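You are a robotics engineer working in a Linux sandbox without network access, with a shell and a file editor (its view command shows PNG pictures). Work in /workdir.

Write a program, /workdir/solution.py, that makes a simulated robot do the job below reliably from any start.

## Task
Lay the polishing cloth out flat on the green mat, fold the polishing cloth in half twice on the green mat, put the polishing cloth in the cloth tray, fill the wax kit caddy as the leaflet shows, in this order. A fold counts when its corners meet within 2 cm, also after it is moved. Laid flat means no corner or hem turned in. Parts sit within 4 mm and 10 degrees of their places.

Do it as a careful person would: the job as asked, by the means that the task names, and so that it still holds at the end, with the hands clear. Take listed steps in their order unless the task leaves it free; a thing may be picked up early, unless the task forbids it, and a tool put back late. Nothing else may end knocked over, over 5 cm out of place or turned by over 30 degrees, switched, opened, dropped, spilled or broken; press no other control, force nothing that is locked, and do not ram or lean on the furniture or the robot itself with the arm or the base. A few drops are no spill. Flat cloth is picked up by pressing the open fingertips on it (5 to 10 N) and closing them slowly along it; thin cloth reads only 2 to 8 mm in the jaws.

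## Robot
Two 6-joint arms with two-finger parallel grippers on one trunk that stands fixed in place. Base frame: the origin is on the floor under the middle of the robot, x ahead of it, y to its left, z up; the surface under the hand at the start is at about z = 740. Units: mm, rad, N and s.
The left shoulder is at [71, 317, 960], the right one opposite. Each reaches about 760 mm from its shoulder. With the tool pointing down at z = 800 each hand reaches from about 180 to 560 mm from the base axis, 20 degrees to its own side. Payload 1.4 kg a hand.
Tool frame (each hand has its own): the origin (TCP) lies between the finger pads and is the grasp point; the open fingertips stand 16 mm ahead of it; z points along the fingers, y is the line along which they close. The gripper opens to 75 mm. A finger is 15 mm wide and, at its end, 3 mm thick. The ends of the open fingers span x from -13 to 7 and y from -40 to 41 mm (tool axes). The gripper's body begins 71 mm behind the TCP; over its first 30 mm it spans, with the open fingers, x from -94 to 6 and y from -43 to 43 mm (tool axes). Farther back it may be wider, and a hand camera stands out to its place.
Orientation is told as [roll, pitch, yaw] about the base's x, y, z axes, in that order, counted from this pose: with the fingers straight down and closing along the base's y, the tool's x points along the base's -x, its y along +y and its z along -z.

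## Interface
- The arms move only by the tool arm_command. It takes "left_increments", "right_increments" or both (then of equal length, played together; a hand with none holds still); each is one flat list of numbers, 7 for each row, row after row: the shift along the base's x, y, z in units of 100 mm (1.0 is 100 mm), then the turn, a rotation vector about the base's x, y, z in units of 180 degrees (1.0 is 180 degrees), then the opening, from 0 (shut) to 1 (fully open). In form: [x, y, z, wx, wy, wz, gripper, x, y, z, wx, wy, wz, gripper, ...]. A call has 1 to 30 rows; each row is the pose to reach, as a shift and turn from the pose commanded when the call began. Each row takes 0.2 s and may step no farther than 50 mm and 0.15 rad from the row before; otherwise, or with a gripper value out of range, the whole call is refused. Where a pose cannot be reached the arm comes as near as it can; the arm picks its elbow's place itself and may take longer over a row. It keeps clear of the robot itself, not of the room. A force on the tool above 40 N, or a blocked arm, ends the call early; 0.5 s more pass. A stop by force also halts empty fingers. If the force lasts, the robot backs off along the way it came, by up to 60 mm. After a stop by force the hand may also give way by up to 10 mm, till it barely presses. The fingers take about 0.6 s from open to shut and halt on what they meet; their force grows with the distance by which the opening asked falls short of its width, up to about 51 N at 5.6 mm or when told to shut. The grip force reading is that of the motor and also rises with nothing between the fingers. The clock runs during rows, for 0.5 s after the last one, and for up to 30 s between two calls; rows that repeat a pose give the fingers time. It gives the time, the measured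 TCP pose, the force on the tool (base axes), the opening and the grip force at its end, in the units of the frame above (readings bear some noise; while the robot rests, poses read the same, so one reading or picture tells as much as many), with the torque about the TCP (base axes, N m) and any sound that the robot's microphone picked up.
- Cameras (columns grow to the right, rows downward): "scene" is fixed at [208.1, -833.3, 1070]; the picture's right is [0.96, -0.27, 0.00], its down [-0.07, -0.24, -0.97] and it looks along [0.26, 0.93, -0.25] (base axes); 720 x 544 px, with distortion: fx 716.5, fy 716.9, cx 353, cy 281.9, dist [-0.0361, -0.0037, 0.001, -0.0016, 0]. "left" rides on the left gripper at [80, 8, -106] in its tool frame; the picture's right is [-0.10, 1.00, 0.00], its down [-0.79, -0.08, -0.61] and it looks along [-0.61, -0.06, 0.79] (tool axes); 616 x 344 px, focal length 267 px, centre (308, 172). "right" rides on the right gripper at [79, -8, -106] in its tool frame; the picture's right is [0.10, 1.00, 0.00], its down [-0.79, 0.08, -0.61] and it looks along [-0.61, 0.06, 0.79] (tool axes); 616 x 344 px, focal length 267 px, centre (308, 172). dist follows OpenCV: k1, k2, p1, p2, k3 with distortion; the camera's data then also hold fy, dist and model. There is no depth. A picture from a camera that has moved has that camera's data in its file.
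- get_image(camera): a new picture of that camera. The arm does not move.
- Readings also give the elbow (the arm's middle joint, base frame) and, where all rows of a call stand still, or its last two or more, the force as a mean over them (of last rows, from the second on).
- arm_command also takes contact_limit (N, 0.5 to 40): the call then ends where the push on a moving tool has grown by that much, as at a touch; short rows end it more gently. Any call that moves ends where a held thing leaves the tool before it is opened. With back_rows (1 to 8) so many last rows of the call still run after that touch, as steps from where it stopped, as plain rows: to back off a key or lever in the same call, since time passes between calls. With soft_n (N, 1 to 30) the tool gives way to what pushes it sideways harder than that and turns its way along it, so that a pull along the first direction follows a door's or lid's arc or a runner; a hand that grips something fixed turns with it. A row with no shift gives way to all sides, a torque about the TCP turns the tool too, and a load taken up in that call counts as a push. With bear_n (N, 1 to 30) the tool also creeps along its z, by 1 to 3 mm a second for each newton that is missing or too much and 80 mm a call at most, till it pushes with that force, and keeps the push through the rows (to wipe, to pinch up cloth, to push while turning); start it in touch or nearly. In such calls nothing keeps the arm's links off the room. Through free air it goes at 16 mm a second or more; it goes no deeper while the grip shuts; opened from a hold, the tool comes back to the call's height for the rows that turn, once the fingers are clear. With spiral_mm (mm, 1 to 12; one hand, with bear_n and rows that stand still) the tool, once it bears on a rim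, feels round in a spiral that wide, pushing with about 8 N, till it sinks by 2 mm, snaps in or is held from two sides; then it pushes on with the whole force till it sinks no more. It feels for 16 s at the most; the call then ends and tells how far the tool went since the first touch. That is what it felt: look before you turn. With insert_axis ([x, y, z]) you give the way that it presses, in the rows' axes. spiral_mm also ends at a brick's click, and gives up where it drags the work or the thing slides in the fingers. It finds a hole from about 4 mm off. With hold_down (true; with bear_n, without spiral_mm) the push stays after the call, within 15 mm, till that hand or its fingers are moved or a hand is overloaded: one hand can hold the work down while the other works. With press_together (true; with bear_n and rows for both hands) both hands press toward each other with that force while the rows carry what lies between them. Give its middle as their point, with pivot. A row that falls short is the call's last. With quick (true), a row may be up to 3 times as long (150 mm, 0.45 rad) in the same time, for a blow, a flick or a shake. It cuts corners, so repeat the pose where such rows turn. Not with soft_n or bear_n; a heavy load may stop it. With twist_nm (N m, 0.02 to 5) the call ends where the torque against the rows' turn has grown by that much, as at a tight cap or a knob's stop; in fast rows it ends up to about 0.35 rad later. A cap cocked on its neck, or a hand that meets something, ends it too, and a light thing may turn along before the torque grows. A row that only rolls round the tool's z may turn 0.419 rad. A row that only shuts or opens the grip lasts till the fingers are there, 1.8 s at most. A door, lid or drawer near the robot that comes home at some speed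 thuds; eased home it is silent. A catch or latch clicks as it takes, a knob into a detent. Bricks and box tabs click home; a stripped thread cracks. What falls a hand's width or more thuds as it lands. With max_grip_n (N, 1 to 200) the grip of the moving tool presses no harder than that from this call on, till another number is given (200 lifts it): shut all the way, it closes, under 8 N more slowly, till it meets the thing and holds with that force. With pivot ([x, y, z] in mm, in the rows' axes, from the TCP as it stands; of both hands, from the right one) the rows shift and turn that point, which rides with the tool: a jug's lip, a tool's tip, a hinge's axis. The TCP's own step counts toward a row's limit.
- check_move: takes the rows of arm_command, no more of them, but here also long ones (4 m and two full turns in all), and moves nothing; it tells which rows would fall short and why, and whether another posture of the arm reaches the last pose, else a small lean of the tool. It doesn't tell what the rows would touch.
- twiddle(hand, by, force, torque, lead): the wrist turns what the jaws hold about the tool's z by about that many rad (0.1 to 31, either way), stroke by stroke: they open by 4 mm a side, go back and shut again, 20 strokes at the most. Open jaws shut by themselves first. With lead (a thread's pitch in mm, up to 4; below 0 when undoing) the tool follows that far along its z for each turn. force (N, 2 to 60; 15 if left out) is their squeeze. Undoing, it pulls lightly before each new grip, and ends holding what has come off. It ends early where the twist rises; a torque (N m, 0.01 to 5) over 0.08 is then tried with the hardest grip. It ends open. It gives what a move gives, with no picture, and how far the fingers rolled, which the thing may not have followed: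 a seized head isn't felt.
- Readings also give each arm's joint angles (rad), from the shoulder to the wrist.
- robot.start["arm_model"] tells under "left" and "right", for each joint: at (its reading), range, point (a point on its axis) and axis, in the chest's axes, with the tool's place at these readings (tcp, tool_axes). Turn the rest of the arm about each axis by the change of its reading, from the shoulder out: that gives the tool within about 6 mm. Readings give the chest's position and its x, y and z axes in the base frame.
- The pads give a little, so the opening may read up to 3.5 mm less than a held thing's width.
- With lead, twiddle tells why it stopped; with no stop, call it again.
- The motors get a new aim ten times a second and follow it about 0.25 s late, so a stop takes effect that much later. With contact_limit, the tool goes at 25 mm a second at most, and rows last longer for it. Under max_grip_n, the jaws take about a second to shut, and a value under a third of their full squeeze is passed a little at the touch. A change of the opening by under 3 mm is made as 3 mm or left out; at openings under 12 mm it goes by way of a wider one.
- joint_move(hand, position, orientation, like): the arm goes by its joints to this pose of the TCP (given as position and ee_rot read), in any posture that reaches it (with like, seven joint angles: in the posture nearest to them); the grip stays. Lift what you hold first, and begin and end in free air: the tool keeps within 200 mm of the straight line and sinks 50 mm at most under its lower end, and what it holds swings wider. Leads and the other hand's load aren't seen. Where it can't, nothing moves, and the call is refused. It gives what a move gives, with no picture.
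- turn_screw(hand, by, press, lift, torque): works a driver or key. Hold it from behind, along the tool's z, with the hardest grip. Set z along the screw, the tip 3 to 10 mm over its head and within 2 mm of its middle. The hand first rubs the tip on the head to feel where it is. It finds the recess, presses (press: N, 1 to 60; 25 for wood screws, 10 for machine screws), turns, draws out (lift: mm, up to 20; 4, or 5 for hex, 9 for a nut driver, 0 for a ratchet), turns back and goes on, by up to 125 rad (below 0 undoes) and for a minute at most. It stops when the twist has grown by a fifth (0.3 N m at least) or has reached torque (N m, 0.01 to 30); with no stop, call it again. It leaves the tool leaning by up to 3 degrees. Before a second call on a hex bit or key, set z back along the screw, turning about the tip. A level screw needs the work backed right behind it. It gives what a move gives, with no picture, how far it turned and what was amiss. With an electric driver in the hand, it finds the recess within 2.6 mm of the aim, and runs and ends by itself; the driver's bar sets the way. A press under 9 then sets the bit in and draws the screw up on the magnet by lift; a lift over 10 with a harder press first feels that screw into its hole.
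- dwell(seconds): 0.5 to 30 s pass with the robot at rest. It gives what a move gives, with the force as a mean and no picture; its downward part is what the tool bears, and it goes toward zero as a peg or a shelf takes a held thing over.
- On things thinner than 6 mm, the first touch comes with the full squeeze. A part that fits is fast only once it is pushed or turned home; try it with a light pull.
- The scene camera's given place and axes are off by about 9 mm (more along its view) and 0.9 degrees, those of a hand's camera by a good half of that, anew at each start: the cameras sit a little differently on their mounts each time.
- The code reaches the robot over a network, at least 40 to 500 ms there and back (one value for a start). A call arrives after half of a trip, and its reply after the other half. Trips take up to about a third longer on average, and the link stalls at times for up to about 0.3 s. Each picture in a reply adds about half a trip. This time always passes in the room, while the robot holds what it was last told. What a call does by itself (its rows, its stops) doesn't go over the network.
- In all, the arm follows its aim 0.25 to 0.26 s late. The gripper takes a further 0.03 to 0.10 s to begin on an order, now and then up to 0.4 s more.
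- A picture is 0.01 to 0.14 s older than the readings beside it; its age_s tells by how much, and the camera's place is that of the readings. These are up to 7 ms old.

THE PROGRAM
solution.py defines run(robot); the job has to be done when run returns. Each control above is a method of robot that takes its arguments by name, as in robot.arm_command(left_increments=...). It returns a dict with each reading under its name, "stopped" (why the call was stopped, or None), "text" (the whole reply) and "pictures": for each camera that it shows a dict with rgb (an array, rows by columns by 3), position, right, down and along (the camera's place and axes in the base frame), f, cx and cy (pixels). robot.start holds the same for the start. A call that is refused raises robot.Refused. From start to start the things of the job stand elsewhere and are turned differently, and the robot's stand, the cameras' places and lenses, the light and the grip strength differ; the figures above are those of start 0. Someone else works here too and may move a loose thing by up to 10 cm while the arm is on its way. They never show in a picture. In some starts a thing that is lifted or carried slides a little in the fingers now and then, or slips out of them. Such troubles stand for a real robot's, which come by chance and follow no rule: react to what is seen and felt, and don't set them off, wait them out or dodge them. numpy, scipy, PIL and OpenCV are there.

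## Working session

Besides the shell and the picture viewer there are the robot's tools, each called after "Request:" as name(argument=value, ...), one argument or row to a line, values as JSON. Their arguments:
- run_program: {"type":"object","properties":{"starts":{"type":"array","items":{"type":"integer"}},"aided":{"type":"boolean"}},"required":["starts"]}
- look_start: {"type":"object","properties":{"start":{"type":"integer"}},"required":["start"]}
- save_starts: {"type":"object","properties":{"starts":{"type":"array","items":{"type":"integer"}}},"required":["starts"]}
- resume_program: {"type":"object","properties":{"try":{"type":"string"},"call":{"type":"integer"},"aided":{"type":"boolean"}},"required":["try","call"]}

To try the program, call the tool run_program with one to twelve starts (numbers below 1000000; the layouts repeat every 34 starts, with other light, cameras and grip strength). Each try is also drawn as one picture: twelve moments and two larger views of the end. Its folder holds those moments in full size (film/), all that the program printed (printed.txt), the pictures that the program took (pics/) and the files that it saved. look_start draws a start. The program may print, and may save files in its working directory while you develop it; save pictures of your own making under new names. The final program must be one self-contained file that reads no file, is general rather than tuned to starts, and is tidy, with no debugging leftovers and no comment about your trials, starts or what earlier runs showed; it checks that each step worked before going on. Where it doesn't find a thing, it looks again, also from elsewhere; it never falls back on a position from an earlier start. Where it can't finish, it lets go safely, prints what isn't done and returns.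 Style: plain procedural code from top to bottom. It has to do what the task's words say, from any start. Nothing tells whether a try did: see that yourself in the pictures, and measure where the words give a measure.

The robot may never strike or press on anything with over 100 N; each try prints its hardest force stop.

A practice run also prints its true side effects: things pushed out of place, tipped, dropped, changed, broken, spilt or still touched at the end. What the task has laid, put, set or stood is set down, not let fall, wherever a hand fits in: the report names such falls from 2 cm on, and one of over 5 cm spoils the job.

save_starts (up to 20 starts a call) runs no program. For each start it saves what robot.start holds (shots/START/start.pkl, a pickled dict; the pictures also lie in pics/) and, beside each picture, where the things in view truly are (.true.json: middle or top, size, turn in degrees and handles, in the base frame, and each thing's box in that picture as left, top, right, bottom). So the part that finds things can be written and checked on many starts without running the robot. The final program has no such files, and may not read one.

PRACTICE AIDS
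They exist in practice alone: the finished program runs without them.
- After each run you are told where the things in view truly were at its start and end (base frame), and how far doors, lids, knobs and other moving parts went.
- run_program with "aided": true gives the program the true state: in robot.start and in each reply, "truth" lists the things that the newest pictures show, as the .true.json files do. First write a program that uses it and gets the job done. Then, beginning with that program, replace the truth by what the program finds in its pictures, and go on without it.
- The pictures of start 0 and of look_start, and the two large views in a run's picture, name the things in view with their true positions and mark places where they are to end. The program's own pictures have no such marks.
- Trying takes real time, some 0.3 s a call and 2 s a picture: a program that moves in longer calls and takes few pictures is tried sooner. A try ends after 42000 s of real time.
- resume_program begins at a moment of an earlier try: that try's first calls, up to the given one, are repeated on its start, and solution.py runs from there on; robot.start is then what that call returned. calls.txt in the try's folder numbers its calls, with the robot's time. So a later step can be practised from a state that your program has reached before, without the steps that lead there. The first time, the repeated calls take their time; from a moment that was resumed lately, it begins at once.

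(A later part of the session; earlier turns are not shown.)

```bash
cd /workdir; cat src/p3_sight.py src/p4_cloth_sight.py
```

```text
# ---------------------------------------------------------------- cameras and calibration

def project(view, points):
    local = (points - view["place"]) @ view["axes"]
    return local[..., :2] / np.maximum(local[..., 2:], 1e-3) * view["f"] + view["centre"]


def rays(view, pixels):
    flat = (np.asarray(pixels, float) - view["centre"]) / view["f"]
    return at_height(flat, 1.0) @ view["axes"].T


def on_plane(view, pixels, z):
    ray = rays(view, pixels)
    return view["place"] + ray * ((z - view["place"][2]) / np.minimum(ray[..., 2], -1e-3))[..., None]


def sample(image, pixels):
    """Colours or values of a picture at any array of pixels."""
    flat = np.asarray(pixels, np.float32).reshape(-1, 2)
    padded = np.resize(flat, (-(-len(flat) // 1000), 1000, 2))
    values = cv2.remap(image, padded, None, cv2.INTER_LINEAR, borderMode=cv2.BORDER_REPLICATE)
    return values.reshape((-1,) + image.shape[2:])[:len(flat)].reshape(pixels.shape[:-1] + image.shape[2:])


def free_pixels(hand, opening):
    """The part of a hand's picture that its own gripper does not hide."""
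    f, centre, size = state["lens"][hand]
    place, axes = camera_pose(hand, np.zeros(3), np.eye(3))
    view = {"place": place, "axes": axes, "f": f, "centre": centre}
    points = hand_points(opening)
    points = points[points[:, 0] < 10]
    mask = np.ones(size[::-1], np.uint8)
    finger = points[:, 2] > -70
    for part in (finger & (np.arange(len(points)) // 2 % 2 == 0), finger & (np.arange(len(points)) // 2 % 2 == 1), ~finger):
        cv2.fillConvexPoly(mask, cv2.convexHull(project(view, points[part]).round().astype(np.int32)), 0)
    rail = project(view, np.array([[8, -60, -62], [8, 60, -62], [8, 60, -100], [8, -60, -100.0]]))
    cv2.fillConvexPoly(mask, rail.round().astype(np.int32), 0)
    return cv2.erode(mask, np.ones((7, 7), np.uint8))


def sees(view, points):
    """Whether points fall on the free part of a picture."""
    pixels = project(view, points)
    inside = np.all((pixels > 2) & (pixels < np.array(view["free"].shape[::-1]) - 3), -1)
    return inside & (sample(view["free"], np.clip(pixels, -9, 9999)) > 0)


def look(hand):
    """A new picture with the best known pose of its camera."""
    picture = state["robot"].get_image(camera=hand)["pictures"][hand]
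    place, turned = state["mount"][hand]
    axes = given_axes(picture) @ turned.T
    q = solve_chain(hand, picture["position"] - axes @ place, axes)
    view = {"hand": hand, "rgb": picture["rgb"], "q": read_angles(hand) if np.isnan(q).any() else q,
            "sense": read_sense(hand), "opening": jaw_width(hand), "f": picture["f"],
            "centre": np.array([picture["cx"], picture["cy"]])}
    place_view(view)
    state["pictures"].append(view)
    view["number"] = len(state["pictures"])  #DEV
    log("  picture", view["number"], hand)  #DEV
    return view


def place_view(view):
    view["place"], view["axes"] = camera_pose(view["hand"], *true_pose(view["hand"], view["q"], view["sense"]))
    view["free"] = free_pixels(view["hand"], view["opening"])
    view["soft"] = cv2.GaussianBlur(view["rgb"].astype(np.float32), (0, 0), 0.8) + 4


def camera_slopes(view, target):
    """How the camera shifts and turns, relative to the target, with each number of the estimate."""
    hand = view["hand"]
    places, axes, _, tool = chain(hand, view["q"] + joint_error(hand, view["q"]))
    torque = gravity_torque(hand, view["q"])
    joints = np.vstack([np.cross(axes, view["place"] - places).T, axes.T])
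    own = np.zeros((6, 30))
    own[:, OFFSET], own[:, SAG], own[:, PLAY] = joints, joints * torque, joints * np.tanh(torque / 0.05)
    own[:3, SHIFT], own[:3, CAMERA_SHIFT], own[3:, CAMERA_TURN] = np.eye(3), tool, tool
    own[:, LEAN] = np.vstack([np.cross(np.eye(3), view["place"] - SHOULDER[hand]).T, np.eye(3)])
    slopes = np.zeros((6, len(state["estimate"])))
    slopes[:, SLOTS[hand]] = own
    swing = np.cross(UP, view["place"] - at_height(errors_of(target), 0))
    slopes[:, SLOTS[target]] = -np.array([[1, 0, 0, 0, 0, 0], [0, 1, 0, 0, 0, 0], [*swing, *UP]]).T
    return slopes


def learn(slopes, miss, noise):
    """Kalman update of the estimate."""
    gain = state["doubt"] @ slopes.T @ np.linalg.inv(slopes @ state["doubt"] @ slopes.T + noise)
    state["estimate"] = state["estimate"] + gain @ miss
    state["doubt"] = state["doubt"] - gain @ slopes @ state["doubt"]


def register(view, target, misfit, gates):
    """Fit a picture's camera to the edges of the mat or the caddy, and learn from the correction.

    misfit(view) gives each edge point's distance, in pixels, from the target's nearest edge.
    """
    slopes = camera_slopes(view, target)
    jitter = np.diag(np.r_[np.full(3, 0.7), np.full(3, 0.15 * DEG)] ** 2)
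    root = np.linalg.cholesky(slopes @ state["doubt"] @ slopes.T + jitter)

    def moved(numbers):
        change = root @ numbers
        return dict(view, place=view["place"] + change[:3], axes=spun(change[3:]) @ view["axes"])

    numbers = np.zeros(6)
    for gate in gates:
        near = np.abs(misfit(moved(numbers))) < gate
        if near.sum() < 40:
            return False
        weight = min(1.0, np.sqrt(60 / near.sum())) / max(0.4, gate / 8)

        def residuals(numbers):
            miss = np.clip(misfit(moved(numbers))[near], -2 * gate, 2 * gate)
            return np.r_[weight * miss / np.sqrt(1 + (3 * miss / gate) ** 2) ** 0.5, numbers]

        fit = least_squares(residuals, numbers, method="lm", max_nfev=80)
        numbers = fit.x
    log("   ", target, "points", near.sum(), "of", len(near), "rms %.2f" % np.std(misfit(moved(numbers))[near]), "surprise %.1f" % length(numbers), "shift", (root @ numbers)[:3], "turn", (root @ numbers)[3:] / DEG)  #DEV
    if length(numbers) > 9:
        return False
    seen = fit.jac[:-6] @ np.linalg.inv(root)
    basis, triangle = np.linalg.qr(seen)
    before = errors_of(target).copy()
    learn(triangle @ slopes, triangle @ root @ numbers - basis.T @ fit.fun[:-6], triangle @ jitter @ triangle.T + np.eye(6))
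    fitted, after = moved(numbers), errors_of(target)
    swing = turn(2, after[2] - before[2])
    view["place"] = at_height(after, 0) + swing @ (fitted["place"] - at_height(before, 0))
    view["axes"] = swing @ fitted["axes"]
    return True


def place_target(target, pose, spread):
    """Start the estimate of the mat's or the caddy's place and turn afresh."""
    slot = SLOTS[target]
    state["estimate"][slot] = pose
    state["doubt"][slot, :] = state["doubt"][:, slot] = 0
    state["doubt"][slot, slot] = np.diag(np.square(spread))


def to_local(target, points):
    x, y, yaw = errors_of(target)
    return (points[..., :2] - (x, y)) @ turn(2, yaw)[:2, :2]


def from_local(target, points):
    x, y, yaw = errors_of(target)
    return np.asarray(points, float) @ turn(2, yaw)[:2, :2].T + (x, y)


def learn_fingertips(hand):
    """Tie the camera to the fingers, whose outline is the same in all pictures of the open hand."""
    f, centre, _ = state["lens"][hand]
    images = [view["soft"] for view in state["pictures"] if view["hand"] == hand and view["opening"] > FULL_OPENING - 1]
    profile = FINGER_PROFILE[:4]
    outline = np.vstack([np.c_[np.full(4, 5.5), profile[:, 2], profile[:, 0]][::-1], [5.5, 0, TIP_AHEAD],
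                         np.c_[profile[:, 1], np.zeros(4), profile[:, 0]]]) + (0, FULL_OPENING / 2, 0)
    outline = np.vstack([np.linspace(a, b, 5, endpoint=False) for a, b in zip(outline, outline[1:])])

    def expected(points, change=np.zeros(6)):
        kept = state["estimate"].copy()
        errors_of(hand)[CAMERA_SHIFT.start:] += change
        place, axes = camera_pose(hand, np.zeros(3), np.eye(3))
        state["estimate"] = kept
        return project({"place": place, "axes": axes, "f": f, "centre": centre}, points)

    miss = []
    for side in (-1, 1):
        pixels = expected(outline * (1, side, 1))
        normals = unit(across(np.gradient(pixels, axis=0)))
        shift = np.zeros(2)
        for span, step in ((22, 1.0), (1.5, 0.25)):
            shifts = shift + table_grid((-span, -span), (span + step, span + step), step).reshape(-1, 2)
            spots = pixels + shifts[:, None]
            contrast = sum(np.sqrt(length(sample(image, spots + normals) - sample(image, spots - normals))) for image in images)
            shift = shifts[np.argmax(contrast.mean(1))]
        miss += list(shift)
    tips = np.array([[0, side * (FULL_OPENING / 2 + 2), 5.0] for side in (-1, 1)])
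    slopes = np.zeros((4, len(state["estimate"])))
    slopes[:, SLOTS[hand]][:, CAMERA_SHIFT.start:] = np.array([(expected(tips, change) - expected(tips)).ravel() * 1e3 for change in np.eye(6) * 1e-3]).T
    log("  fingertips", hand, "miss", np.array(miss))  #DEV
    if abs(miss[0] - miss[2]) > 20 or abs(miss[1] - miss[3]) > 6:
        return False
    learn(slopes, np.array(miss), np.eye(4) * 0.7 ** 2)
    return True


def viewpoint(hand, points, wish, opening=0.0, ignore=(), steady=25.0):
    """A posture whose camera is near the wished place and shows the points."""
    tilt, side, spin, dx, dy, dz = combinations(np.array([-20, -8, 4, 16, 30, 45]) * DEG, np.arange(-30, 31, 15) * DEG,
                                                np.arange(-100, 101, 25) * DEG, [0, -45, -100, -170], [0, -50, 50], [0, -45, 45])
    outward = unit(at_height(wish - SHOULDER[hand], 0))
    places = wish + dx[:, None] * outward + dy[:, None] * np.cross(UP, outward) + dz[:, None] * UP
    axes = tool_turn(bearing(places - SHOULDER[hand]), tilt, side, spin)
    offset, camera_axes = camera_pose(hand, np.zeros(3), axes)
    f, centre, size = state["lens"][hand]
    local = (points - places[:, None]) @ camera_axes
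    pixels = np.clip(local[..., :2] / np.maximum(local[..., 2:], 1e-3) * f + centre, -1, size) + 1
    room = cv2.distanceTransform(np.pad(free_pixels(hand, opening), 1), cv2.DIST_L2, 3)
    shown = np.minimum(room[pixels[..., 1].astype(int), pixels[..., 0].astype(int)], 12).mean(1) / 12
    cost = 900 * (1 - shown) + length(places - wish)
    order = np.argsort(cost)[:3000]
    q = motor_angles(hand, (places - offset)[order], axes[order])
    cost = cost[order] + steady * np.abs(q - state["goal"][hand]).max(1)
    usable = np.nonzero(slack(q) > 0.01)[0]
    usable = usable[np.argsort(cost[usable])]
    for begin in range(0, len(usable), 60):
        batch = usable[begin:begin + 60]
        clear = (clearance(hand, q[batch], opening, tuple(ignore) + (() if OTHER[hand] in state["holding"] else ("arm",))) > 25) & (true_pose(hand, q[batch])[0][:, 2] > state.get("floor", 800))
        if clear.any():
            return q[batch[np.argmax(clear)]]
    return None


def look_from(hand, points, wish, opening=0.0):
    q = viewpoint(hand, points, np.asarray(wish, float), opening)
    if q is not None:
        travel(hand, q, opening)
    return look(hand)


# ---------------------------------------------------------------- the mat

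def mat_mask(soft):
    red, green, blue = np.moveaxis(soft, -1, 0)
    return (green > red * 1.04) & (green > blue * 0.98) & (green > 35) & (green < 180) & (green < red * 1.7)


def mat_points():
    corners = np.array([[1, 1], [0, 1], [-1, 1], [-1, 0], [-1, -1], [0, -1], [1, -1], [1, 0], [0, 0]])
    return at_height(from_local("mat", corners * MAT_HALF), MAT_Z)


def mat_edge_pixels(view):
    """Pixels where the mat borders on the wood, with the direction toward the wood."""
    mask = cv2.morphologyEx(mat_mask(view["soft"]).astype(np.uint8), cv2.MORPH_OPEN, np.ones((3, 3)))
    outlines = [c[:, 0] for c in cv2.findContours(mask, cv2.RETR_EXTERNAL, cv2.CHAIN_APPROX_NONE)[0] if cv2.contourArea(c) > 400]
    pixels = np.vstack(outlines + [np.zeros((1, 2), int)])[::2].astype(float)
    blurred = cv2.GaussianBlur(mask.astype(np.float32), (0, 0), 2.5)
    outward = -unit(sample(np.dstack([cv2.Sobel(blurred, cv2.CV_32F, 1, 0), cv2.Sobel(blurred, cv2.CV_32F, 0, 1)]), pixels))
    steps = np.arange(-3, 6.01, 0.25)
    profile = sample(view["soft"], pixels[:, None] + steps[:, None] * outward[:, None])
    red, green, blue = profile[:, -3:].mean(1).T
    wood = (red > green * 1.03) & (red < green * 1.42) & (green > blue * 1.15) & (red > profile[:, 0, 0] * 1.4)
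    wood &= np.all((pixels > 6) & (pixels < np.array(mask.shape[::-1]) - 7), 1)
    rise = np.diff(profile[..., 0] + profile[..., 1], axis=1)
    weight = np.maximum(rise - 0.5 * rise.max(1, keepdims=True), 0)
    return (pixels + (weight @ (steps[1:] - 0.125) / (weight.sum(1) + 1e-9))[:, None] * outward)[wood], outward[wood]


def register_on_mat(view, gates=(8, 3, 1.5)):
    pixels, outward = mat_edge_pixels(view)
    flat = at_height((pixels - view["centre"]) / view["f"], 1.0)
    corners = mat_points()[[0, 2, 4, 6, 0]]
    middle = mat_points()[8]

    def misfit(view):
        starts, ends = corners[:-1].copy(), corners[1:].copy()
        facing = np.sum((view["place"] - starts) * ((starts + ends) / 2 - middle), 1) > 0
        starts[facing, 2] = ends[facing, 2] = TABLE_Z
        lines = np.cross(starts - view["place"], ends - view["place"]) @ view["axes"]
        lines /= length(lines[:, :2])[:, None]
        distance = flat @ lines.T * view["f"] + 1000 * (outward @ lines[:, :2].T < 0.9)
        return distance[np.arange(len(flat)), np.argmin(np.abs(distance), 1)]

    return register(view, "mat", misfit, gates)


def table_grid(low, high, cell):
    x, y = np.meshgrid(np.arange(low[0], high[0], cell), np.arange(low[1], high[1], cell))
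    return np.stack([x, y], -1)


def locate_mat(views):
    """Best place and turn of the mat's rectangle over the green that the pictures show, and its share seen."""
    cell = 8.0
    grid = table_grid((-100, -1000), (1100, 1000), cell)
    votes = np.zeros(grid.shape[:2], np.float32)
    for view in views:
        points = at_height(grid, MAT_Z)
        colours = sample(view["soft"], np.clip(project(view, points), -9, 9999))
        wood = (colours[..., 0] > colours[..., 1] * 1.03) & (colours[..., 0] < colours[..., 1] * 1.42) & (colours[..., 1] > colours[..., 2] * 1.15)
        votes += sees(view, points) * (mat_mask(colours) * 1.0 - wood + 0.7 * cloth_mask(colours))
    votes = np.clip(votes, -1, 1)
    best = (-np.inf, None)
    for yaw in np.arange(-45, 45, 3) * DEG:
        local = table_grid((-280, -280), (281, 281), cell) @ turn(2, yaw)[:2, :2]
        kernel = np.all(np.abs(local) < MAT_HALF, -1).astype(np.float32)
        score = cv2.filter2D(votes, -1, kernel / kernel.sum(), borderType=cv2.BORDER_CONSTANT)
        best = max(best, (float(score.max()), (*grid.reshape(-1, 2)[score.argmax()], yaw)))
    return np.array(best[1]), best[0]


def cloth_mask(soft):
    red, green, blue = np.moveaxis(soft, -1, 0)
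    return (red > green * 1.42) & (green > blue * 0.95) & (red > 60) & (red < green * 3.2)


def calibrate():
    """Find the mat and learn the errors of both arms from pictures of it."""
    state["floor"] = 930.0
    views = [look(hand) for hand in HANDS]
    for hand, x, y in (("right", 420, -150), ("left", 420, 150), ("right", 420, -500), ("left", 420, 500)):
        pose, share = locate_mat(views)
        log("mat", pose[:2], pose[2] / DEG, "share %.2f" % share)  #DEV
        if share > 0.6:
            break
        spot = np.array([x, y, MAT_Z])
        views.append(look_from(hand, spot + 150 * np.array([[1, 1, 0], [1, -1, 0], [-1, 1, 0], [-1, -1, 0]]), spot + (-170, 0, 420), FULL_OPENING))
    else:
        pose, share = locate_mat(views)
        if share < 0.4:
            raise GiveUp("the green mat was not found")
    place_target("mat", pose, (25, 25, 4 * DEG))
    for hand in sorted(HANDS, key=lambda name: length(SHOULDER[name][:2] - pose[:2])):
        sign = 1 if hand == "left" else -1
        if arms_gap(hand, state["goal"][hand], state["goal"][OTHER[hand]]) < 400:
            park(OTHER[hand])
        fitted, tips = 0, False
        for number, offset in enumerate(((-230, 60, 400), (-60, 200, 360), (-120, -120, 330), (-200, 160, 300), (-40, 40, 420),
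                                         (-150, 250, 420), (-250, -60, 330), (-100, 100, 300))):
            view = look_from(hand, mat_points(), mat_points()[8] + np.array(offset) * (1, sign, 1), FULL_OPENING)
            fitted += register_on_mat(view, (8, 3, 1.5) if fitted > 1 else (50, 25, 10, 4, 1.5))
            tips = tips or (number >= 3 and learn_fingertips(hand))
            if fitted >= 4 and tips:
                break
        else:
            raise GiveUp("the %s camera could not be calibrated on the mat" % hand)
    log("mat", errors_of("mat")[:2], errors_of("mat")[2] / DEG)  #DEV


# ---------------------------------------------------------------- seeing the cloth

def cloth_outline(views):
    """The outline of the cloth on the mat's plane, at steps of 2 mm, anticlockwise; or None."""
    cell, middle = 1.5, errors_of("mat")[:2]
    grid = table_grid(middle - (300, 480), middle + (300, 380), cell)
    points = at_height(grid, MAT_Z + 2)
    on_mat = np.all(np.abs(to_local("mat", grid)) < MAT_HALF - 4, -1)
    cloth, bare = np.zeros(on_mat.shape, bool), np.zeros(on_mat.shape, bool)
    for view in views:
        colours = sample(view["soft"], np.clip(project(view, points), -9, 9999))
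        red, green, blue = np.moveaxis(colours, -1, 0)
        orange = cloth_mask(colours) | (on_mat & (red > green * 1.27) & (red > 70))
        seen = sees(view, points)
        cloth |= seen & orange
        bare |= seen & ~orange & np.where(on_mat, mat_mask(colours), (green > blue * 1.15) | (blue > red * 1.3))
    mask = cv2.morphologyEx((cloth & ~bare).astype(np.uint8), cv2.MORPH_CLOSE, np.ones((3, 3)))
    mask = cv2.morphologyEx(mask, cv2.MORPH_OPEN, np.ones((3, 3)))
    outlines = [c for c in cv2.findContours(mask, cv2.RETR_EXTERNAL, cv2.CHAIN_APPROX_NONE)[0] if cv2.contourArea(c) * cell ** 2 > 2500]
    if not outlines:
        return None
    outline = grid[0, 0] + cell * max(outlines, key=cv2.contourArea)[::-1, 0]
    outline = gaussian_filter1d(outline, 1.0, axis=0, mode="wrap")
    closed = np.vstack([outline, outline[:1]])
    along = np.r_[0, np.cumsum(length(np.diff(closed, axis=0)))]
    return np.stack([np.interp(np.arange(0, along[-1], 2.0), along, column) for column in closed.T], -1)


def area_of(outline):
    return cv2.contourArea(outline.astype(np.float32))


def tips_of(outline):
    """The outline's peaks: place, sides, outward direction, angle, and how far the sides are from straight."""
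    reach = 16
    before, after = np.roll(outline, reach, 0) - outline, np.roll(outline, -reach, 0) - outline
    angle = (bearing(before) - bearing(after)) % (2 * np.pi)
    tips = []
    for index in np.nonzero((angle < 140 * DEG) & (angle == minimum_filter1d(angle, 21, mode="wrap")))[0]:
        crooked = max(np.abs((outline[(index + way * np.arange(2, reach)) % len(outline)] - outline[index]) @ across(unit(side))).max()
                      for way, side in ((-1, before[index]), (1, after[index])))
        sides = unit([before[index], after[index]])
        tips.append({"xy": outline[index], "sides": sides, "out": -unit(sides.sum(0)), "angle": angle[index], "crooked": crooked})
    return tips


def near_hand():
    return "left" if errors_of("mat")[1] > 20 else "right"


def survey(hand, points, height):
    """Look down on points of the mat till all of them have been seen, and give the cloth's outline."""
    views, unseen = [], at_height(points, MAT_Z)
    while len(unseen) and len(views) < 3:
        views.append(look_from(hand, unseen, at_height(points.mean(0) - (30, 0), MAT_Z + height), FULL_OPENING))
        register_on_mat(views[-1])
        unseen = unseen[~np.all([sees(views[-1], unseen + shift) for shift in ((9, 9, 0), (9, -9, 0), (-9, 9, 0), (-9, -9, 0))], 0)]
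    state.setdefault("surveys", []).append([view["number"] for view in views])  #DEV
    cloth_truth("survey", (hand, OTHER[hand], "scene"))  #DEV
    return cloth_outline(views)


def survey_cloth():
    park(OTHER[near_hand()])
    return survey(near_hand(), from_local("mat", table_grid((-180, -240), (181, 241), 30).reshape(-1, 2)), 390)


def tips_near(hand, spot):
    """The tips of the cloth that a hand's camera shows round a spot."""
    points = table_grid(spot - 120, spot + 121, 30).reshape(-1, 2)
    outline = survey(hand, points[length(points - spot) < 125], 300)
    tips = [] if outline is None else [tip for tip in tips_of(outline) if length(tip["xy"] - spot) < 100]
    log("near", to_local("mat", spot), [(*to_local("mat", tip["xy"]).round().astype(int).tolist(), int(tip["angle"] / DEG), round(float(tip["crooked"]), 1)) for tip in tips])  #DEV
    return tips


def fit_rectangle(outline):
    """Corners of the least rectangle round the outline, anticlockwise and beginning with a long side."""
    corners = cv2.boxPoints(cv2.minAreaRect(outline.astype(np.float32))).astype(float)
    if (corners[2] - corners[1]) @ across(corners[1] - corners[0]) < 0:
        corners = corners[::-1]
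    return np.roll(corners, int(length(corners[1] - corners[0]) < length(corners[2] - corners[1])), 0)
```

```bash
cd /workdir; cat src/p5_cloth.py
```

```text
# ---------------------------------------------------------------- pinching and laying the cloth

def pinch_options(hand, points, closing, changes, bite=0.0, later=None):
    """Ways to pinch the cloth with the jaws closing along a bearing or changed from it; the best first.

    With no bite both fingers gather a ridge round the point. With a bite the point is on a hem and the bearing
    leads off the cloth: one finger starts that far inside, and the other sweeps the hem up against it.
    later tells where the hand is to go with the cloth and by how much it is to turn it.
    """
    index, flip, tilt = combinations(np.arange(len(changes)), [0, np.pi], np.arange(-40, 43, 4) * DEG)
    change, point = changes[index], np.broadcast_to(points, (len(changes), 2))[index]
    way, yaw = heading(closing + change), closing + change + flip - np.pi / 2
    opening = bite + state["sweep"]["gap"] if bite else RIDGE_OPENING
    axes = tool_turn(yaw, tilt, -state["sweep"]["tilt"] * DEG * np.cos(flip) * bool(bite))
    touch = apply(axes, np.c_[5.5 * np.clip(tilt * 20, -1, 1), 0 * tilt, 0 * tilt + TIP_AHEAD])
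    middle = point - (bite - opening / 2) * way * bool(bite)
    places = at_height(middle, MAT_Z + 2.5) - touch
    q = np.array([motor_angles(hand, places + rise * UP, axes) for rise in (0, 45)])
    cost = 0.7 * np.abs(tilt) + np.abs(change) + 0.15 * np.abs(q[0, :, 5])
    if later is not None:
        cost += 1.5 * np.maximum(np.abs(wrapped(yaw + later[1] - bearing(later[0] - SHOULDER[hand][:2]))) - 1.75, 0)
    usable = np.nonzero((slack(q).min(0) > 0.01) & (slack(q[0] + PINCH_PUSH * yielding(hand, q[0])) > -0.02))[0]
    gap = np.zeros(0)
    if len(usable):
        gap = clearance(hand, q[:, usable], opening + 8, ("arm",)).min(0)
        if OTHER[hand] in state["holding"]:
            gap = np.minimum(gap, arms_gap(hand, q[:, usable], state["goal"][OTHER[hand]]).min(0))
    cost[usable] += np.maximum(25 - gap, 0) / 25
    return [{"cost": cost[k], "place": places[k], "axes": axes[k], "opening": opening, "yaw": yaw[k], "q": q[0, k], "change": change[k],
             "fingers": middle[k] + np.outer([-opening / 2, opening / 2], way[k]), "push": state["sweep"]["push"] if bite else PINCH_PUSH,
             "end": places[k] - at_height(way[k], 0) * opening / 2 * state["sweep"]["share"] * bool(bite)}
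            for k in sorted(usable[gap > 6], key=lambda k: cost[k])]


def leeway(degrees):
    return np.arange(-degrees, degrees + 1, 7.5) * DEG


def best_pair(options, count=40):
    """The best pinches for both hands that leave a gap between the arms, and their cost; or None."""
    left, right = (options[hand][:count] for hand in HANDS)
    if not left or not right:
        return None
    gap = arms_gap("left", np.array([plan["q"] for plan in left])[:, None], np.array([plan["q"] for plan in right]))
    cost = np.add.outer([plan["cost"] for plan in left], [plan["cost"] for plan in right]) + np.maximum(25 - gap, 0) / 25
    i, j = np.unravel_index(np.argmin(np.where(gap > 3, cost, np.inf)), cost.shape)
    return {"cost": cost[i, j], "plans": {"left": left[i], "right": right[j]}} if gap[i, j] > 3 else None


def pinch(plans, lift=25.0):
    """Press the open fingertips down and close them along the cloth. Tells whether every hand holds cloth."""
    for hand in sorted(plans, key=lambda name: name != near_hand()):
        plan = state["holding"][hand] = plans[hand]
        travel(hand, motor_angles(hand, plan["place"] + 45 * UP, plan["axes"]), plan["opening"])
    play({hand: line_rows(hand, state["goal"][hand], plan["place"] + 14 * UP, plan["axes"], 16) for hand, plan in plans.items()})
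    settle(plans, 2.0, 2)
    play({hand: motor_angles(hand, *straight(goal_pose(hand), (plan["place"], plan["axes"]), 2)) for hand, plan in plans.items()},
         rest=2, push=plan["push"] * np.array([0, 0.2, 0.6, 1]))
    for hand in plans:  #DEV
        look(hand)["tag"] = "pinch"  #DEV
    for _ in range(3):
        count = int(max(jaw_width(hand) for hand in plans) / 4.2) + 1
        if play({hand: motor_angles(hand, *straight(goal_pose(hand), (plan["end"], plan["axes"]), count)) for hand, plan in plans.items()},
                {hand: np.linspace(jaw_width(hand), 0, count + 1)[1:] for hand in plans}, rest=2, push=plan["push"]):
            break
    play({hand: motor_angles(hand, plan["end"] + np.outer([0, 0.4, 1], lift * UP), plan["axes"]) for hand, plan in plans.items()})
    for hand in plans:  #DEV
        look(hand)["tag"] = "lifted"  #DEV
    log("PINCHED", [(hand, jaw_width(hand), int(plan["change"] / DEG), int(plan["yaw"] / DEG), int(leaning(hand, plan["place"], plan["axes"])[0] / DEG)) for hand, plan in plans.items()])  #DEV
    return holds()


def holds():
    return all(jaw_width(hand) > 0.6 for hand in state["holding"])


def let_go(hands=HANDS, opening=40.0, ignore=()):
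    """Open those of the hands that hold the cloth and draw them up."""
    hands = [hand for hand in hands if hand in state["holding"]]
    if not hands:
        return
    if any(state["grip"][hand] < opening for hand in hands):
        play({}, {hand: opening * np.array([0.3, 0.6, 1]) for hand in hands})
    for hand in hands:  #DEV
        look(hand)["tag"] = "opened"  #DEV
    carry({hand: [goal_pose(hand)[0] + 75 * UP] for hand in hands}, 20, ignore=ignore)
    for hand in hands:
        del state["holding"][hand]


def mat_way(angle):
    return heading(errors_of("mat")[2] + angle)


def laying_stops(ends, axes, way, hang, drag, back=9.0):
    """The hands' points for laying a hanging cloth down along a way, and how far reach has shifted each.

    The lower hem touches down while gliding, so that it trails and does not roll under.
    """
    stops, shifts = [], []
    course = [(hang + drag, hang + 35), (hang + drag, hang + 10), (hang + drag / 2, hang - 13), (hang / 2 + drag / 2, hang / 2 + 10)]
    for behind, height in course + ([(hang / 2, hang / 2 - 15)] if back is None else [(drag / 2 + 10, 30), (back, 26), (0, 5)]):
        points = {hand: at_height(end - behind * way, MAT_Z + TIP_AHEAD + height) for hand, end in ends.items()}
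        shifts.append(within_reach(points, axes, way))
        stops.append({hand: point + shifts[-1] * at_height(way, 0) for hand, point in points.items()})
    log("shifts", shifts)  #DEV
    return stops


def lift_and_lay(stops, axes):
    """Lift the pinched cloth till it hangs free and lay it down through the stops. Tells whether it is still held."""
    top = stops[0]
    rise = {hand: at_height(0.6 * goal_pose(hand)[0] + 0.4 * top[hand], 0.3 * goal_pose(hand)[0][2] + 0.7 * top[hand][2]) for hand in top}
    carry({hand: [rise[hand], top[hand]] for hand in top}, 30, axes)
    cloth_truth("hanging")  #DEV
    laid = carry({hand: [stop[hand] for stop in stops[1:]] for hand in top}, 22, axes)
    cloth_truth("held")  #DEV
    for hand in top:  #DEV
        look(hand)["tag"] = "held"  #DEV
    return laid and holds()


def smooth_out(way, pull):
    """Undo the ridges: press the shut fingers down and open them while they draw the cloth taut along a way."""
    hands, count = list(state["holding"]), 12
    poses = {hand: (at_height(goal_pose(hand)[0], MAT_Z + 2.5 - TIP_AHEAD * goal_pose(hand)[1][2, 2]), goal_pose(hand)[1]) for hand in hands}
    play({hand: motor_angles(hand, *pose) for hand, pose in poses.items()}, rest=2, push=state["smooth push"] * np.array([0.2, 0.6, 1]))
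    for hand in hands:  #DEV
        look(hand)["tag"] = "pressed"  #DEV
    play({hand: motor_angles(hand, *straight(pose, (pose[0] + at_height((RIDGE_OPENING / 2 + pull) * way, 0), pose[1]), count)) for hand, pose in poses.items()},
         {hand: np.minimum(np.linspace(8, 1.3 * RIDGE_OPENING, count), RIDGE_OPENING) for hand in hands}, rest=1, push=state["smooth push"])


# ---------------------------------------------------------------- spreading the cloth

def flaw(tip):
    """How unlike a true corner of the cloth a tip looks."""
    return max(0, tip["angle"] - 95 * DEG) / (12 * DEG) + max(0, 85 * DEG - tip["angle"]) / (30 * DEG) + min(tip["crooked"], 5) / 4


def tail_options(hand, tip, later, deeper=0.0):
    """Ridges that lead into a gathered tip of the cloth, each with how much of the cloth's spans it takes up."""
    inset = state["inset"] + deeper
    plans = pinch_options(hand, tip["xy"] - inset * tip["out"], bearing(tip["out"]) + np.pi / 2, leeway(90), later=later)
    return [dict(plan, lost={SHORT: inset + 8, DIAGONAL: inset}) for plan in plans]


def corner_options(hand, tip, toward, span, later, deeper=0.0):
    """Ridges along the long hem with both fingertips just inside a corner, whose side of this span leads toward a point."""
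    first = np.argmax(tip["sides"] @ (toward - tip["xy"]))
    hem, edge = tip["sides"][[first, 1 - first] if span == LONG else [1 - first, first]]
    inward = unit([edge - (edge @ hem) * hem, hem - (edge @ hem) * edge])
    closing, changes = bearing(inward[0]), leeway(90)
    depths = (state["flap"] + deeper, state["edge"] + deeper) + RIDGE_OPENING / 2 * np.abs(heading(closing + changes) @ inward.T)
    plans = pinch_options(hand, tip["xy"] + depths @ np.linalg.inv(inward).T, closing, changes, later=later)
    return [dict(plan, lost={LONG: np.max((plan["fingers"] - tip["xy"]) @ hem), SHORT: np.max((plan["fingers"] - tip["xy"]) @ edge)}) for plan in plans]


def take_tip(hand, spot, rank, options):
    """Look at a spot and pinch the best of the tips there, further inside after a miss. Tells whether that worked."""
    for deeper in (0.0, 5.0, 10.0):
        tips = tips_near(hand, spot)
        plans = options(min(tips, key=rank), deeper) if tips else None
        if not plans:
            return False
        if pinch({hand: plans[0]}):
            return True
        let_go([hand])
        if not holds():
            return False
    return False


def turning_to(line, left, right):
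    return wrapped(bearing(line) - bearing(left - right))


def lay_span(span, middle, way, hang, drag, back=9.0):
    """Stretch a span of the cloth between both hands and lay it along a way, the hands ending on both sides of a middle."""
    line = across(way) * (1 if way @ mat_way(0) > -0.5 else -1)
    turning = turning_to(line, *(goal_pose(hand)[0] for hand in HANDS))
    ends, axes = {}, {}
    for hand, sign in zip(HANDS, (1, -1)):
        grip = state["holding"][hand]
        ends[hand] = middle + sign * (span / 2 + state["taut"] - grip["lost"][span]) * line
        grip["yaw"] += turning * (span != SHORT or LONG in grip["lost"])
        axes[hand] = tool_turn(grip["yaw"])
    log("LAY", span, "turning", int(turning / DEG), [to_local("mat", end) for end in ends.values()])  #DEV
    return lift_and_lay(laying_stops(ends, axes, way, hang, drag, back), axes)


def near_x(least):
    """The mat's x nearest to the robot at which a hand can still pinch."""
    return max(least, 265 - errors_of("mat")[0])


def lay_long_hem(sign):
    """Lay the cloth by the ends of a long hem: toward the robot (-1) or away from it (1)."""
    way, flap = sign * mat_way(0), state["flap"] + RIDGE_OPENING / 2
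    return lay_span(LONG, final_middle() + (SHORT / 2 - flap) * way, way, SHORT - flap, 70)


def final_middle():
    x, y, _ = errors_of("mat")
    return from_local("mat", (np.clip(400 - x, -15, 15), np.clip(-y / 10, -12, 12)))


def lay_flat(sign):
    """The last pass: lay the cloth by a long hem that leads the way, and smooth the pinches out."""
    way, flap = sign * mat_way(0), state["flap"] + RIDGE_OPENING / 2
    middle = final_middle() + (SHORT / 2 - flap - 12 + state["back"]) * way
    if lay_span(LONG, middle, way, SHORT - flap, 70, state["back"]):
        smooth_out(way, 25 - state["back"])


def draw_out(tip, hand, way, end):
    """Lift the cloth by the pinched tip and drag it across the mat, so that a corner trails behind."""
    grip = state["holding"][hand]
    grip["yaw"] += bearing(way) - bearing(tip["out"])
    axes = {hand: tool_turn(grip["yaw"])}
    return lift_and_lay(laying_stops({hand: end}, axes, way, 425, 45), axes)


def open_up(outline):
    """Find the corners of a crumpled cloth one after the other, and lay it down by a long hem.

    Dragged by any point the cloth trails a corner, and dragged by that the opposite one. Laid by these two
    it shows a third corner, and laid by the short hem from there the end of a long one.
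    """
    near = near_hand()
    far, side = OTHER[near], 1 if near == "left" else -1
    aside = side * errors_of("mat")[1]
    tail = from_local("mat", (near_x(-115), -side * np.interp(aside, (0, 150), (135, 165))))
    way = unit(from_local("mat", (110, side * 195)) - tail)
    end = tail + 425 * way
    found = {}

    def drawn_options(tip, deeper=0.0):
        found.update(tip)
        return tail_options(near, tip, (end, bearing(way) - bearing(tip["out"])), deeper)

    def farthest(tip):
        return 10 * flaw(tip) - length(tip["xy"] - end)

    park(far)
    for tip in sorted(tips_of(outline), key=lambda tip: 40 * flaw(tip) - length(tip["xy"] - outline.mean(0))):
        plans = drawn_options(tip)
        if plans:
            break
    else:
        return False
    log("ACT any", to_local("mat", tip["xy"]))  #DEV
    if not (pinch({near: plans[0]}) and draw_out(found, near, way, end)):
        return False
    let_go()
    log("ACT corner")  #DEV
    if not (take_tip(near, tail + 25 * way, farthest, drawn_options) and draw_out(found, near, way, end)):
        return False

    log("ACT diagonal")  #DEV
    way = mat_way(side * np.interp(aside, (50, 250), (0, 25 * DEG)))
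    peak = from_local("mat", (near_x(-135), side * np.interp(aside, (50, 250), (42, -60))))
    line = side * across(way)
    middle = peak + 230 * way - 42 * line
    later = (middle - 200 * line, bearing(line) - bearing(end - tail))
    if not (take_tip(far, tail, farthest, lambda tip, deeper: tail_options(far, tip, later, deeper)) and lay_span(DIAGONAL, middle, way, 225, 70)):
        return False
    let_go([far])

    log("ACT short")  #DEV
    kept = goal_pose(near)[0][:2]
    later = (from_local("mat", (0, -side * 170)), wrapped(bearing(mat_way(side * np.pi / 2)) - bearing(kept - peak)) + side * np.pi / 2)
    if not take_tip(far, peak, lambda tip: 15 * flaw(tip) + length(tip["xy"] - kept) + 0.3 * length(tip["xy"] - peak),
                    lambda tip, deeper: corner_options(far, tip, kept, SHORT, later, deeper)):
        return False
    return turn_to_long_hem()


def turn_to_long_hem():
    """Lay the cloth by the short hem that both hands hold, change the near hand over to a long hem and lay it by that."""
    near = near_hand()
    side = 1 if near == "left" else -1
    way, corner = mat_way(-side * 32 * DEG), from_local("mat", (near_x(-150), -side * 70))
    if not lay_span(SHORT, corner + (LONG + 20) * way + side * SHORT / 2 * across(way), way, LONG - 12, 60, None):
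        return False
    let_go([near])
    kept = corner + (LONG - 65) * way + 30 * side * across(way)
    carry({OTHER[near]: [at_height(kept, MAT_Z + 90)]}, 25)
    log("ACT long")  #DEV
    later = (from_local("mat", (0, side * 170)), wrapped(bearing(mat_way(side * np.pi / 2)) - bearing(-way)))
    if not take_tip(near, corner, lambda tip: 25 * flaw(tip) + length(tip["xy"] - corner),
                    lambda tip, deeper: corner_options(near, tip, kept, LONG, later, deeper)):
        return False
    return lay_flat(-1) if state["direct"] else lay_long_hem(1)


def hem_doubt(outline, first, second, span):
    """How unlike an uncovered hem of this length the outline between two tips looks."""
    line = second["xy"] - first["xy"]
    outward = across(unit(line)) * np.sign((first["xy"] - outline.mean(0)) @ across(line))
    along = (outline - first["xy"]) @ unit(line)
    bulge = ((outline - first["xy"]) @ outward)[(along > 50) & (along < length(line) - 50)].max(initial=0)
    return flaw(first) + flaw(second) + max(0, bulge - 10) / 5 + max(0, length(line) - span - 8) / 6 + max(0, span - length(line) - 6) / 9


def plan_hem(outline, first, second, span):
    """Pinches for both hands at the ends of a hem, and to which side of the hands the hem is left when it lies across; or None."""
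    pairs = []
    for tips in (dict(zip(HANDS, (first, second))), dict(zip(HANDS, (second, first)))):
        line = unit(tips["left"]["xy"] - tips["right"]["xy"])
        if line[1] > -0.5:
            turning = turning_to(mat_way(np.pi / 2), line, 0)
            pair = best_pair({hand: corner_options(hand, tips[hand], tips[OTHER[hand]]["xy"], span, (from_local("mat", (0, sign * 160)), turning))
                              for hand, sign in zip(HANDS, (1, -1))})
            if pair:
                pairs.append(dict(pair, cost=pair["cost"] + 0.4 * abs(turning), leads=np.sign((outline.mean(0) - first["xy"]) @ across(line))))
    return min(pairs, key=lambda pair: pair["cost"], default=None)


def lies_flat(outline):
    corners = fit_rectangle(outline)
    sides = length(corners[1:3] - corners[:2])
    missing = length(outline - corners[:, None]).min(1)
    log("rectangle", to_local("mat", corners).round().tolist(), "sides", sides, "missing", missing, "area %.3f" % (area_of(outline) / (LONG * SHORT)))  #DEV
    return (np.all(np.abs(sides - (LONG, SHORT)) < 11) and missing.max() < 13 and area_of(outline) > 0.95 * LONG * SHORT
            and np.all(np.abs(to_local("mat", corners)) < MAT_HALF + 5) and abs((corners[1] - corners[0]) @ mat_way(0)) < 90)


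def spread_cloth():
    """Work the cloth open until it lies flat on the mat. Gives its outline."""
    smoothed = state["direct"]
    for _ in range(state["rounds"]):
        outline = survey_cloth()
        if lies_flat(outline):
            return outline
        tips = tips_of(outline)
        log("tips", [(*to_local("mat", tip["xy"]).round().astype(int).tolist(), int(tip["angle"] / DEG), round(float(tip["crooked"]), 1)) for tip in tips])  #DEV
        hems = [(hem_doubt(outline, a, b, LONG), a, b) for a, b in itertools.combinations(tips, 2)]
        options = []
        for doubt, a, b in sorted(hems, key=lambda hem: hem[0])[:4]:
            pair = plan_hem(outline, a, b, LONG) if doubt < 7 and area_of(outline) > 0.6 * LONG * SHORT else None
            if pair:
                options.append((doubt + pair["cost"] + 1.0 * (pair["leads"] > 0), doubt, pair))
        try:
            if options:
                _, doubt, pair = min(options, key=lambda option: option[0])
                smoothed = doubt < (1.5 if smoothed else 2.5)
                log("ACT hem", "final" if smoothed else "flip", pair["leads"], [(round(float(option[0]), 1), round(float(option[1]), 1)) for option in options])  #DEV
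                if pinch(pair["plans"]):
                    lay_flat(pair["leads"]) if smoothed else lay_long_hem(1)
            else:
                smoothed = state["direct"]
                open_up(outline)
        except GiveUp as reason:
            log("TROUBLE", reason)  #DEV
        let_go()
    raise GiveUp("the cloth would not lie flat")
```

```bash
cd /workdir; cat src/p6_fold.py src/x_dev.py dev/e14.py; cat dev/v4.py; cat dev/mk.sh
```

```text
# ---------------------------------------------------------------- folding and stowing the cloth

def frame_of(outline):
    """The middle of a nearly oblong outline, and its axis that lies nearest to the mat's x."""
    corners = fit_rectangle(outline)
    sides = unit(np.roll(corners, -1, 0) - corners)
    return corners.mean(0), sides[np.argmax(sides @ mat_way(0))]


def border(outline, point, way):
    """Where a ray from a point inside leaves the outline."""
    beside = np.abs((outline - point) @ across(way)) < 10
    along = (outline - point) @ way
    return point + way * np.mean(along[beside & (along > 0)])


def fold_lengthwise(outline):
    """Pinch both ends of the long middle line, so that the halves hang side by side, and lay them toward the robot."""
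    middle, ahead = frame_of(outline)
    turning, options, ends = wrapped(bearing(mat_way(0)) - bearing(ahead)), {}, {}
    crease = np.clip(state["crease x"] - errors_of("mat")[0], -160, 10)
    for hand, sign in zip(HANDS, (1, -1)):
        inside = middle + sign * (LONG / 2 - 28) * across(ahead)
        point = (border(outline, inside, ahead) + border(outline, inside, -ahead)) / 2
        point = border(outline, point, sign * across(ahead)) - sign * state["fold inset"] * across(ahead)
        ends[hand] = from_local("mat", (crease + 22, sign * (LONG / 2 + 2 - state["fold inset"]) - np.clip(errors_of("mat")[1] / 8, -20, 20)))
        options[hand] = pinch_options(hand, point, bearing(ahead), leeway(22.5), later=(ends[hand], turning))
    pair = best_pair(options)
    if pair is None:
        return False
    axes = {hand: tool_turn(plan["yaw"] + turning) for hand, plan in pair["plans"].items()}
    log("ACT fold", pair["cost"])  #DEV
    held = pinch(pair["plans"]) and lift_and_lay(laying_stops(ends, axes, -mat_way(0), SHORT / 2 - 25, 115), axes)
    let_go(opening=30.0)
    return held


def plan_crosswise(outline):
    """Pinches at both ends of the strip's short middle line: the open side is swept up, the crease taken by a ridge."""
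    middle, ahead = frame_of(outline)
    hem, crease = border(outline, middle, ahead), border(outline, middle, -ahead)
    changes = leeway(90)
    points = crease + np.outer(9 + RIDGE_OPENING / 2 * np.abs(np.sin(changes)), ahead)
    pairs = []
    for hand in HANDS:
        inner = pinch_options(OTHER[hand], points, bearing(ahead) + np.pi / 2, changes)
        pair = best_pair({hand: pinch_options(hand, hem, bearing(ahead), leeway(22.5), state["sweep"]["bite"]), OTHER[hand]: inner}, 200)
        if pair:
            pairs.append(dict(pair, outer=hand))
    return min(pairs, key=lambda pair: pair["cost"], default=None)


def fold_crosswise(outline):
    """Pinch both ends of the strip's short middle line, hang it, and lay it toward the tray."""
    pair = plan_crosswise(outline)
    if pair is None:
        return False
    plans, outer = pair["plans"], pair["outer"]
    log("ACT fold2", outer, pair["cost"], int(arms_gap("left", plans["left"]["q"], plans["right"]["q"])), [(int(plan["change"] / DEG), int(plan["yaw"] / DEG), (leaning(hand, plan["end"], plan["axes"]) / DEG).round().tolist()) for hand, plan in plans.items()])  #DEV
    park(OTHER[outer])
    held = pinch({outer: plans[outer]}, 8.0) and jaw_width(outer) > state["two layers"] and pinch({OTHER[outer]: plans[OTHER[outer]]}, 8.0)
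    if held:
        swing = turn(2, wrapped(bearing(mat_way(0)) - bearing(frame_of(outline)[1])))
        middle = (plans["left"]["end"] + plans["right"]["end"]) / 2
        end = from_local("mat", (to_local("mat", middle)[0], np.clip(-60 - errors_of("mat")[1], -170, -55)))
        axes = {hand: swing @ plan["axes"] for hand, plan in plans.items()}
        ends = {hand: end + (swing @ (plan["end"] - middle))[:2] for hand, plan in plans.items()}
        held = lift_and_lay(laying_stops(ends, axes, -mat_way(np.pi / 2), LONG / 2 - 10, 80), axes)
    let_go(opening=24.0)
    return held


def stow(outline):
    """Take the folded cloth by its last crease and draw it over the rim into the tray, so that its layers stay taut."""
    middle, ahead = frame_of(outline)
    centre, tray_axes, _ = state["fixtures"]["tray"]
    way, hand = -tray_axes[:2, 1], "right"
    end = centre[:2] + 72 * way
    turning = wrapped(bearing(way) - bearing(-across(ahead)))
    plans = pinch_options(hand, border(outline, middle, -across(ahead)), bearing(-across(ahead)), leeway(30), 32.0, (end, turning))
    if not plans:
        return False
    park(OTHER[hand])
    log("ACT stow")  #DEV
    held = pinch({hand: plans[0]})
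    if held:
        height = MAT_Z + TIP_AHEAD
        points = [at_height(plans[0]["end"][:2] + 30 * way, height + 45), at_height(centre[:2] - 130 * way, height + 45),
                  at_height(end - 14 * way, height + 42), at_height(end, height + 8)]
        held = carry({hand: points}, 16, {hand: tool_turn(plans[0]["yaw"] + turning)}, ("tray",)) and holds()
        cloth_truth("held")  #DEV
        look(hand)["tag"] = "held"  #DEV
    let_go(opening=24.0, ignore=("tray",))
    return held
def dump(name="views"):
    keep = [{k: v for k, v in view.items() if k not in ("soft",)} for view in state["pictures"]]
    pickle.dump({"views": keep, **{k: v for k, v in state.items() if k not in ("robot", "pictures", "reading")}, "reading": {k: v for k, v in state["reading"].items() if k != "pictures"}}, open(name + ".pkl", "wb"))


def truth(name, cam="scene"):
    r = state["robot"].get_image(camera=cam)
    for t in r.get("truth", []):
        if t["name"] == name:
            return t


SHAPES = {"polish bottle": [(21, 115)], "glass rinse bottle": [(19, 110)], "tire gel bottle": [(17, 100)], "detailing brush": [(13, 129), (35, 30)],
          "car wax tin": [(28, 46)], "buffing pad": [(23, 55)], "waxing pad": [(23, 55)]}


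def layout():
    if "layout" in state:
        return state["layout"]
    things = {t["name"]: t for t in state["robot"].start["truth"]}
    return min(LAYOUTS, key=lambda s: sum(length(np.array(things[k]["centre"][:2]) - v) for k, v in LAYOUTS[s].items() if k in things))


def from_true(xy):
    return from_local("mat", np.asarray(xy, float)[..., :2] - LAYOUTS[layout()]["cloth tray"] - (0, 355))


def true_room():
    x, y, yaw = errors_of("mat")
    for name, shape in SHAPES.items():
        state["parts"][name] = {"xy": from_true(LAYOUTS[layout()][name]), "foot": 740.0, "shape": shape}
    state["fixtures"]["tray"] = (at_height(from_local("mat", (0, -355)), 754), turn(2, yaw), np.array([128, 113, 14.0]))
    state["fixtures"]["leaflet"] = (np.array([x + 228 + 65 + 40, y - 30, 872 - 20]), turn(1, 0.46), np.array([45, 260, 150.0]))


def cloth_truth(tag="", cams=("scene", "right", "left")):
    t = None
    for cam in cams:
        t = t or truth("polishing cloth", cam)
    if t is None:
        return None
    c = np.array(t["own_corners"])
    log("TRUTH", tag, np.c_[c[:, :2] - LAYOUTS[layout()]["cloth tray"] - (0, 355), c[:, 2] - 743].astype(int).tolist(), "open", t["lies_open"], "top", t["top_z"] - 743, "sides", length(c - np.roll(c, -1, 0)).round(), "diag", length(c[:2] - c[2:]).round())
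    state.setdefault("truths", []).append((len(state["pictures"]), tag, t))
    return t


SWEEPS = [{"gap": 10, "tilt": 0, "push": 7, "share": 0, "bite": 36}, {"gap": 9, "tilt": 5, "push": 6, "share": 0.7, "bite": 28},
          {"gap": 8, "tilt": 2, "push": 4, "share": 0.6, "bite": 30}, {"gap": 9, "tilt": -3, "push": 7, "share": 0.3, "bite": 44}]


def run(robot):
    wake(robot)
    try:
        calibrate()
        true_room()
        state["floor"] = 870
        k = [0, 1, 2, 4, 6, 8, 9, 11, 13, 17, 22, 26].index(layout())
        state.update({"rounds": 4, "inset": (34, 28)[k // 6], "flap": (16, 11)[k // 2 % 2], "edge": (11, 11, 18)[k // 4], "taut": 2, "back": (9, -12, 0)[k % 3],
                      "smooth push": 6, "direct": k % 2 == 0, "crease x": 325, "fold inset": 16, "two layers": 3.0, "sweep": SWEEPS[k % 4]})
        log("layout", layout(), "PARAMS", [state[key] for key in ("direct", "inset", "flap", "edge", "back")])
        try:
            outline = spread_cloth()
            log("FLAT")
        except GiveUp as e:
            log("GIVEUP", e)
            let_go()
            outline = survey_cloth()
            log("FLAT" if lies_flat(outline) else "NOT FLAT")
        corners = fit_rectangle(outline)
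        if area_of(outline) > 0.85 * LONG * SHORT and abs(unit(corners[1] - corners[0])[1]) > 0.8:
            for step, share in ((fold_lengthwise, 0.62), (fold_crosswise, 0.35)):
                for n in range(3):
                    state["sweep"] = SWEEPS[(k + n) % 4]
                    log("DONE", step(outline), state["sweep"])
                    outline = survey_cloth()
                    lies_flat(outline)
                    if area_of(outline) < share * LONG * SHORT:
                        break
                else:
                    return
            log("DONE", stow(outline))
            spot = at_height(from_local("mat", (0, -355)), MAT_Z)
            look_from("right", spot + 130 * np.array([[1, 1, 0], [1, -1, 0], [-1, 1, 0], [-1, -1, 0]]), spot + (-30, 0, 300), FULL_OPENING)["tag"] = "tray"
            cloth_truth("end", ("right", "scene"))
    except Exception as e:
        import traceback
        log("GIVEUP", traceback.format_exc())
    finally:
        dump()
from load import *
run=sys.argv[1]; starts=sys.argv[2].split(','); cell=float(sys.argv[3]) if len(sys.argv)>3 else 2.2
ims=[]; n=max(len(pickle.load(open(f'/workdir/runs/{run}_start{s}/views.pkl','rb'))['surveys']) for s in starts)
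lo,hi=(int(sys.argv[4]),int(sys.argv[5])) if len(sys.argv)>5 else (0,n)
for s in starts:
    p=f'{run}_start{s}'; V=load(p); conv=mat_offset(p)
    row=[]
    for k,nums in list(enumerate(state['surveys']))[lo:hi]:
        vs=[V[i-1] for i in nums]; im,pix=ortho(vs,cell,(200,250))
        o=cloth_outline(vs)
        if o is not None:
            for t in tips_of(o): cv2.line(im,tp(pix(t['xy'])),tp(pix(t['xy']+12*t['out'])),(255,255,255),1)
        for n_,tag,t in state.get('truths',[]):
            if n_==nums[-1]:
                for j,c in enumerate(conv(t['own_corners'])): cv2.circle(im,tp(pix(c)),3,[(255,0,255),(0,255,255),(255,255,255),(0,0,255)][j],-1)
        row.append(label(im,f'{s}.{k}'))
    ims+=row+[im*0]*(hi-lo-len(row))
show(ims,hi-lo)
#!/bin/bash
cd /workdir; python3 dev/build.py solution.py src/p[1-8]*.py src/x_layouts.py src/x_dev.py "$@"; python3 -m py_compile solution.py
```

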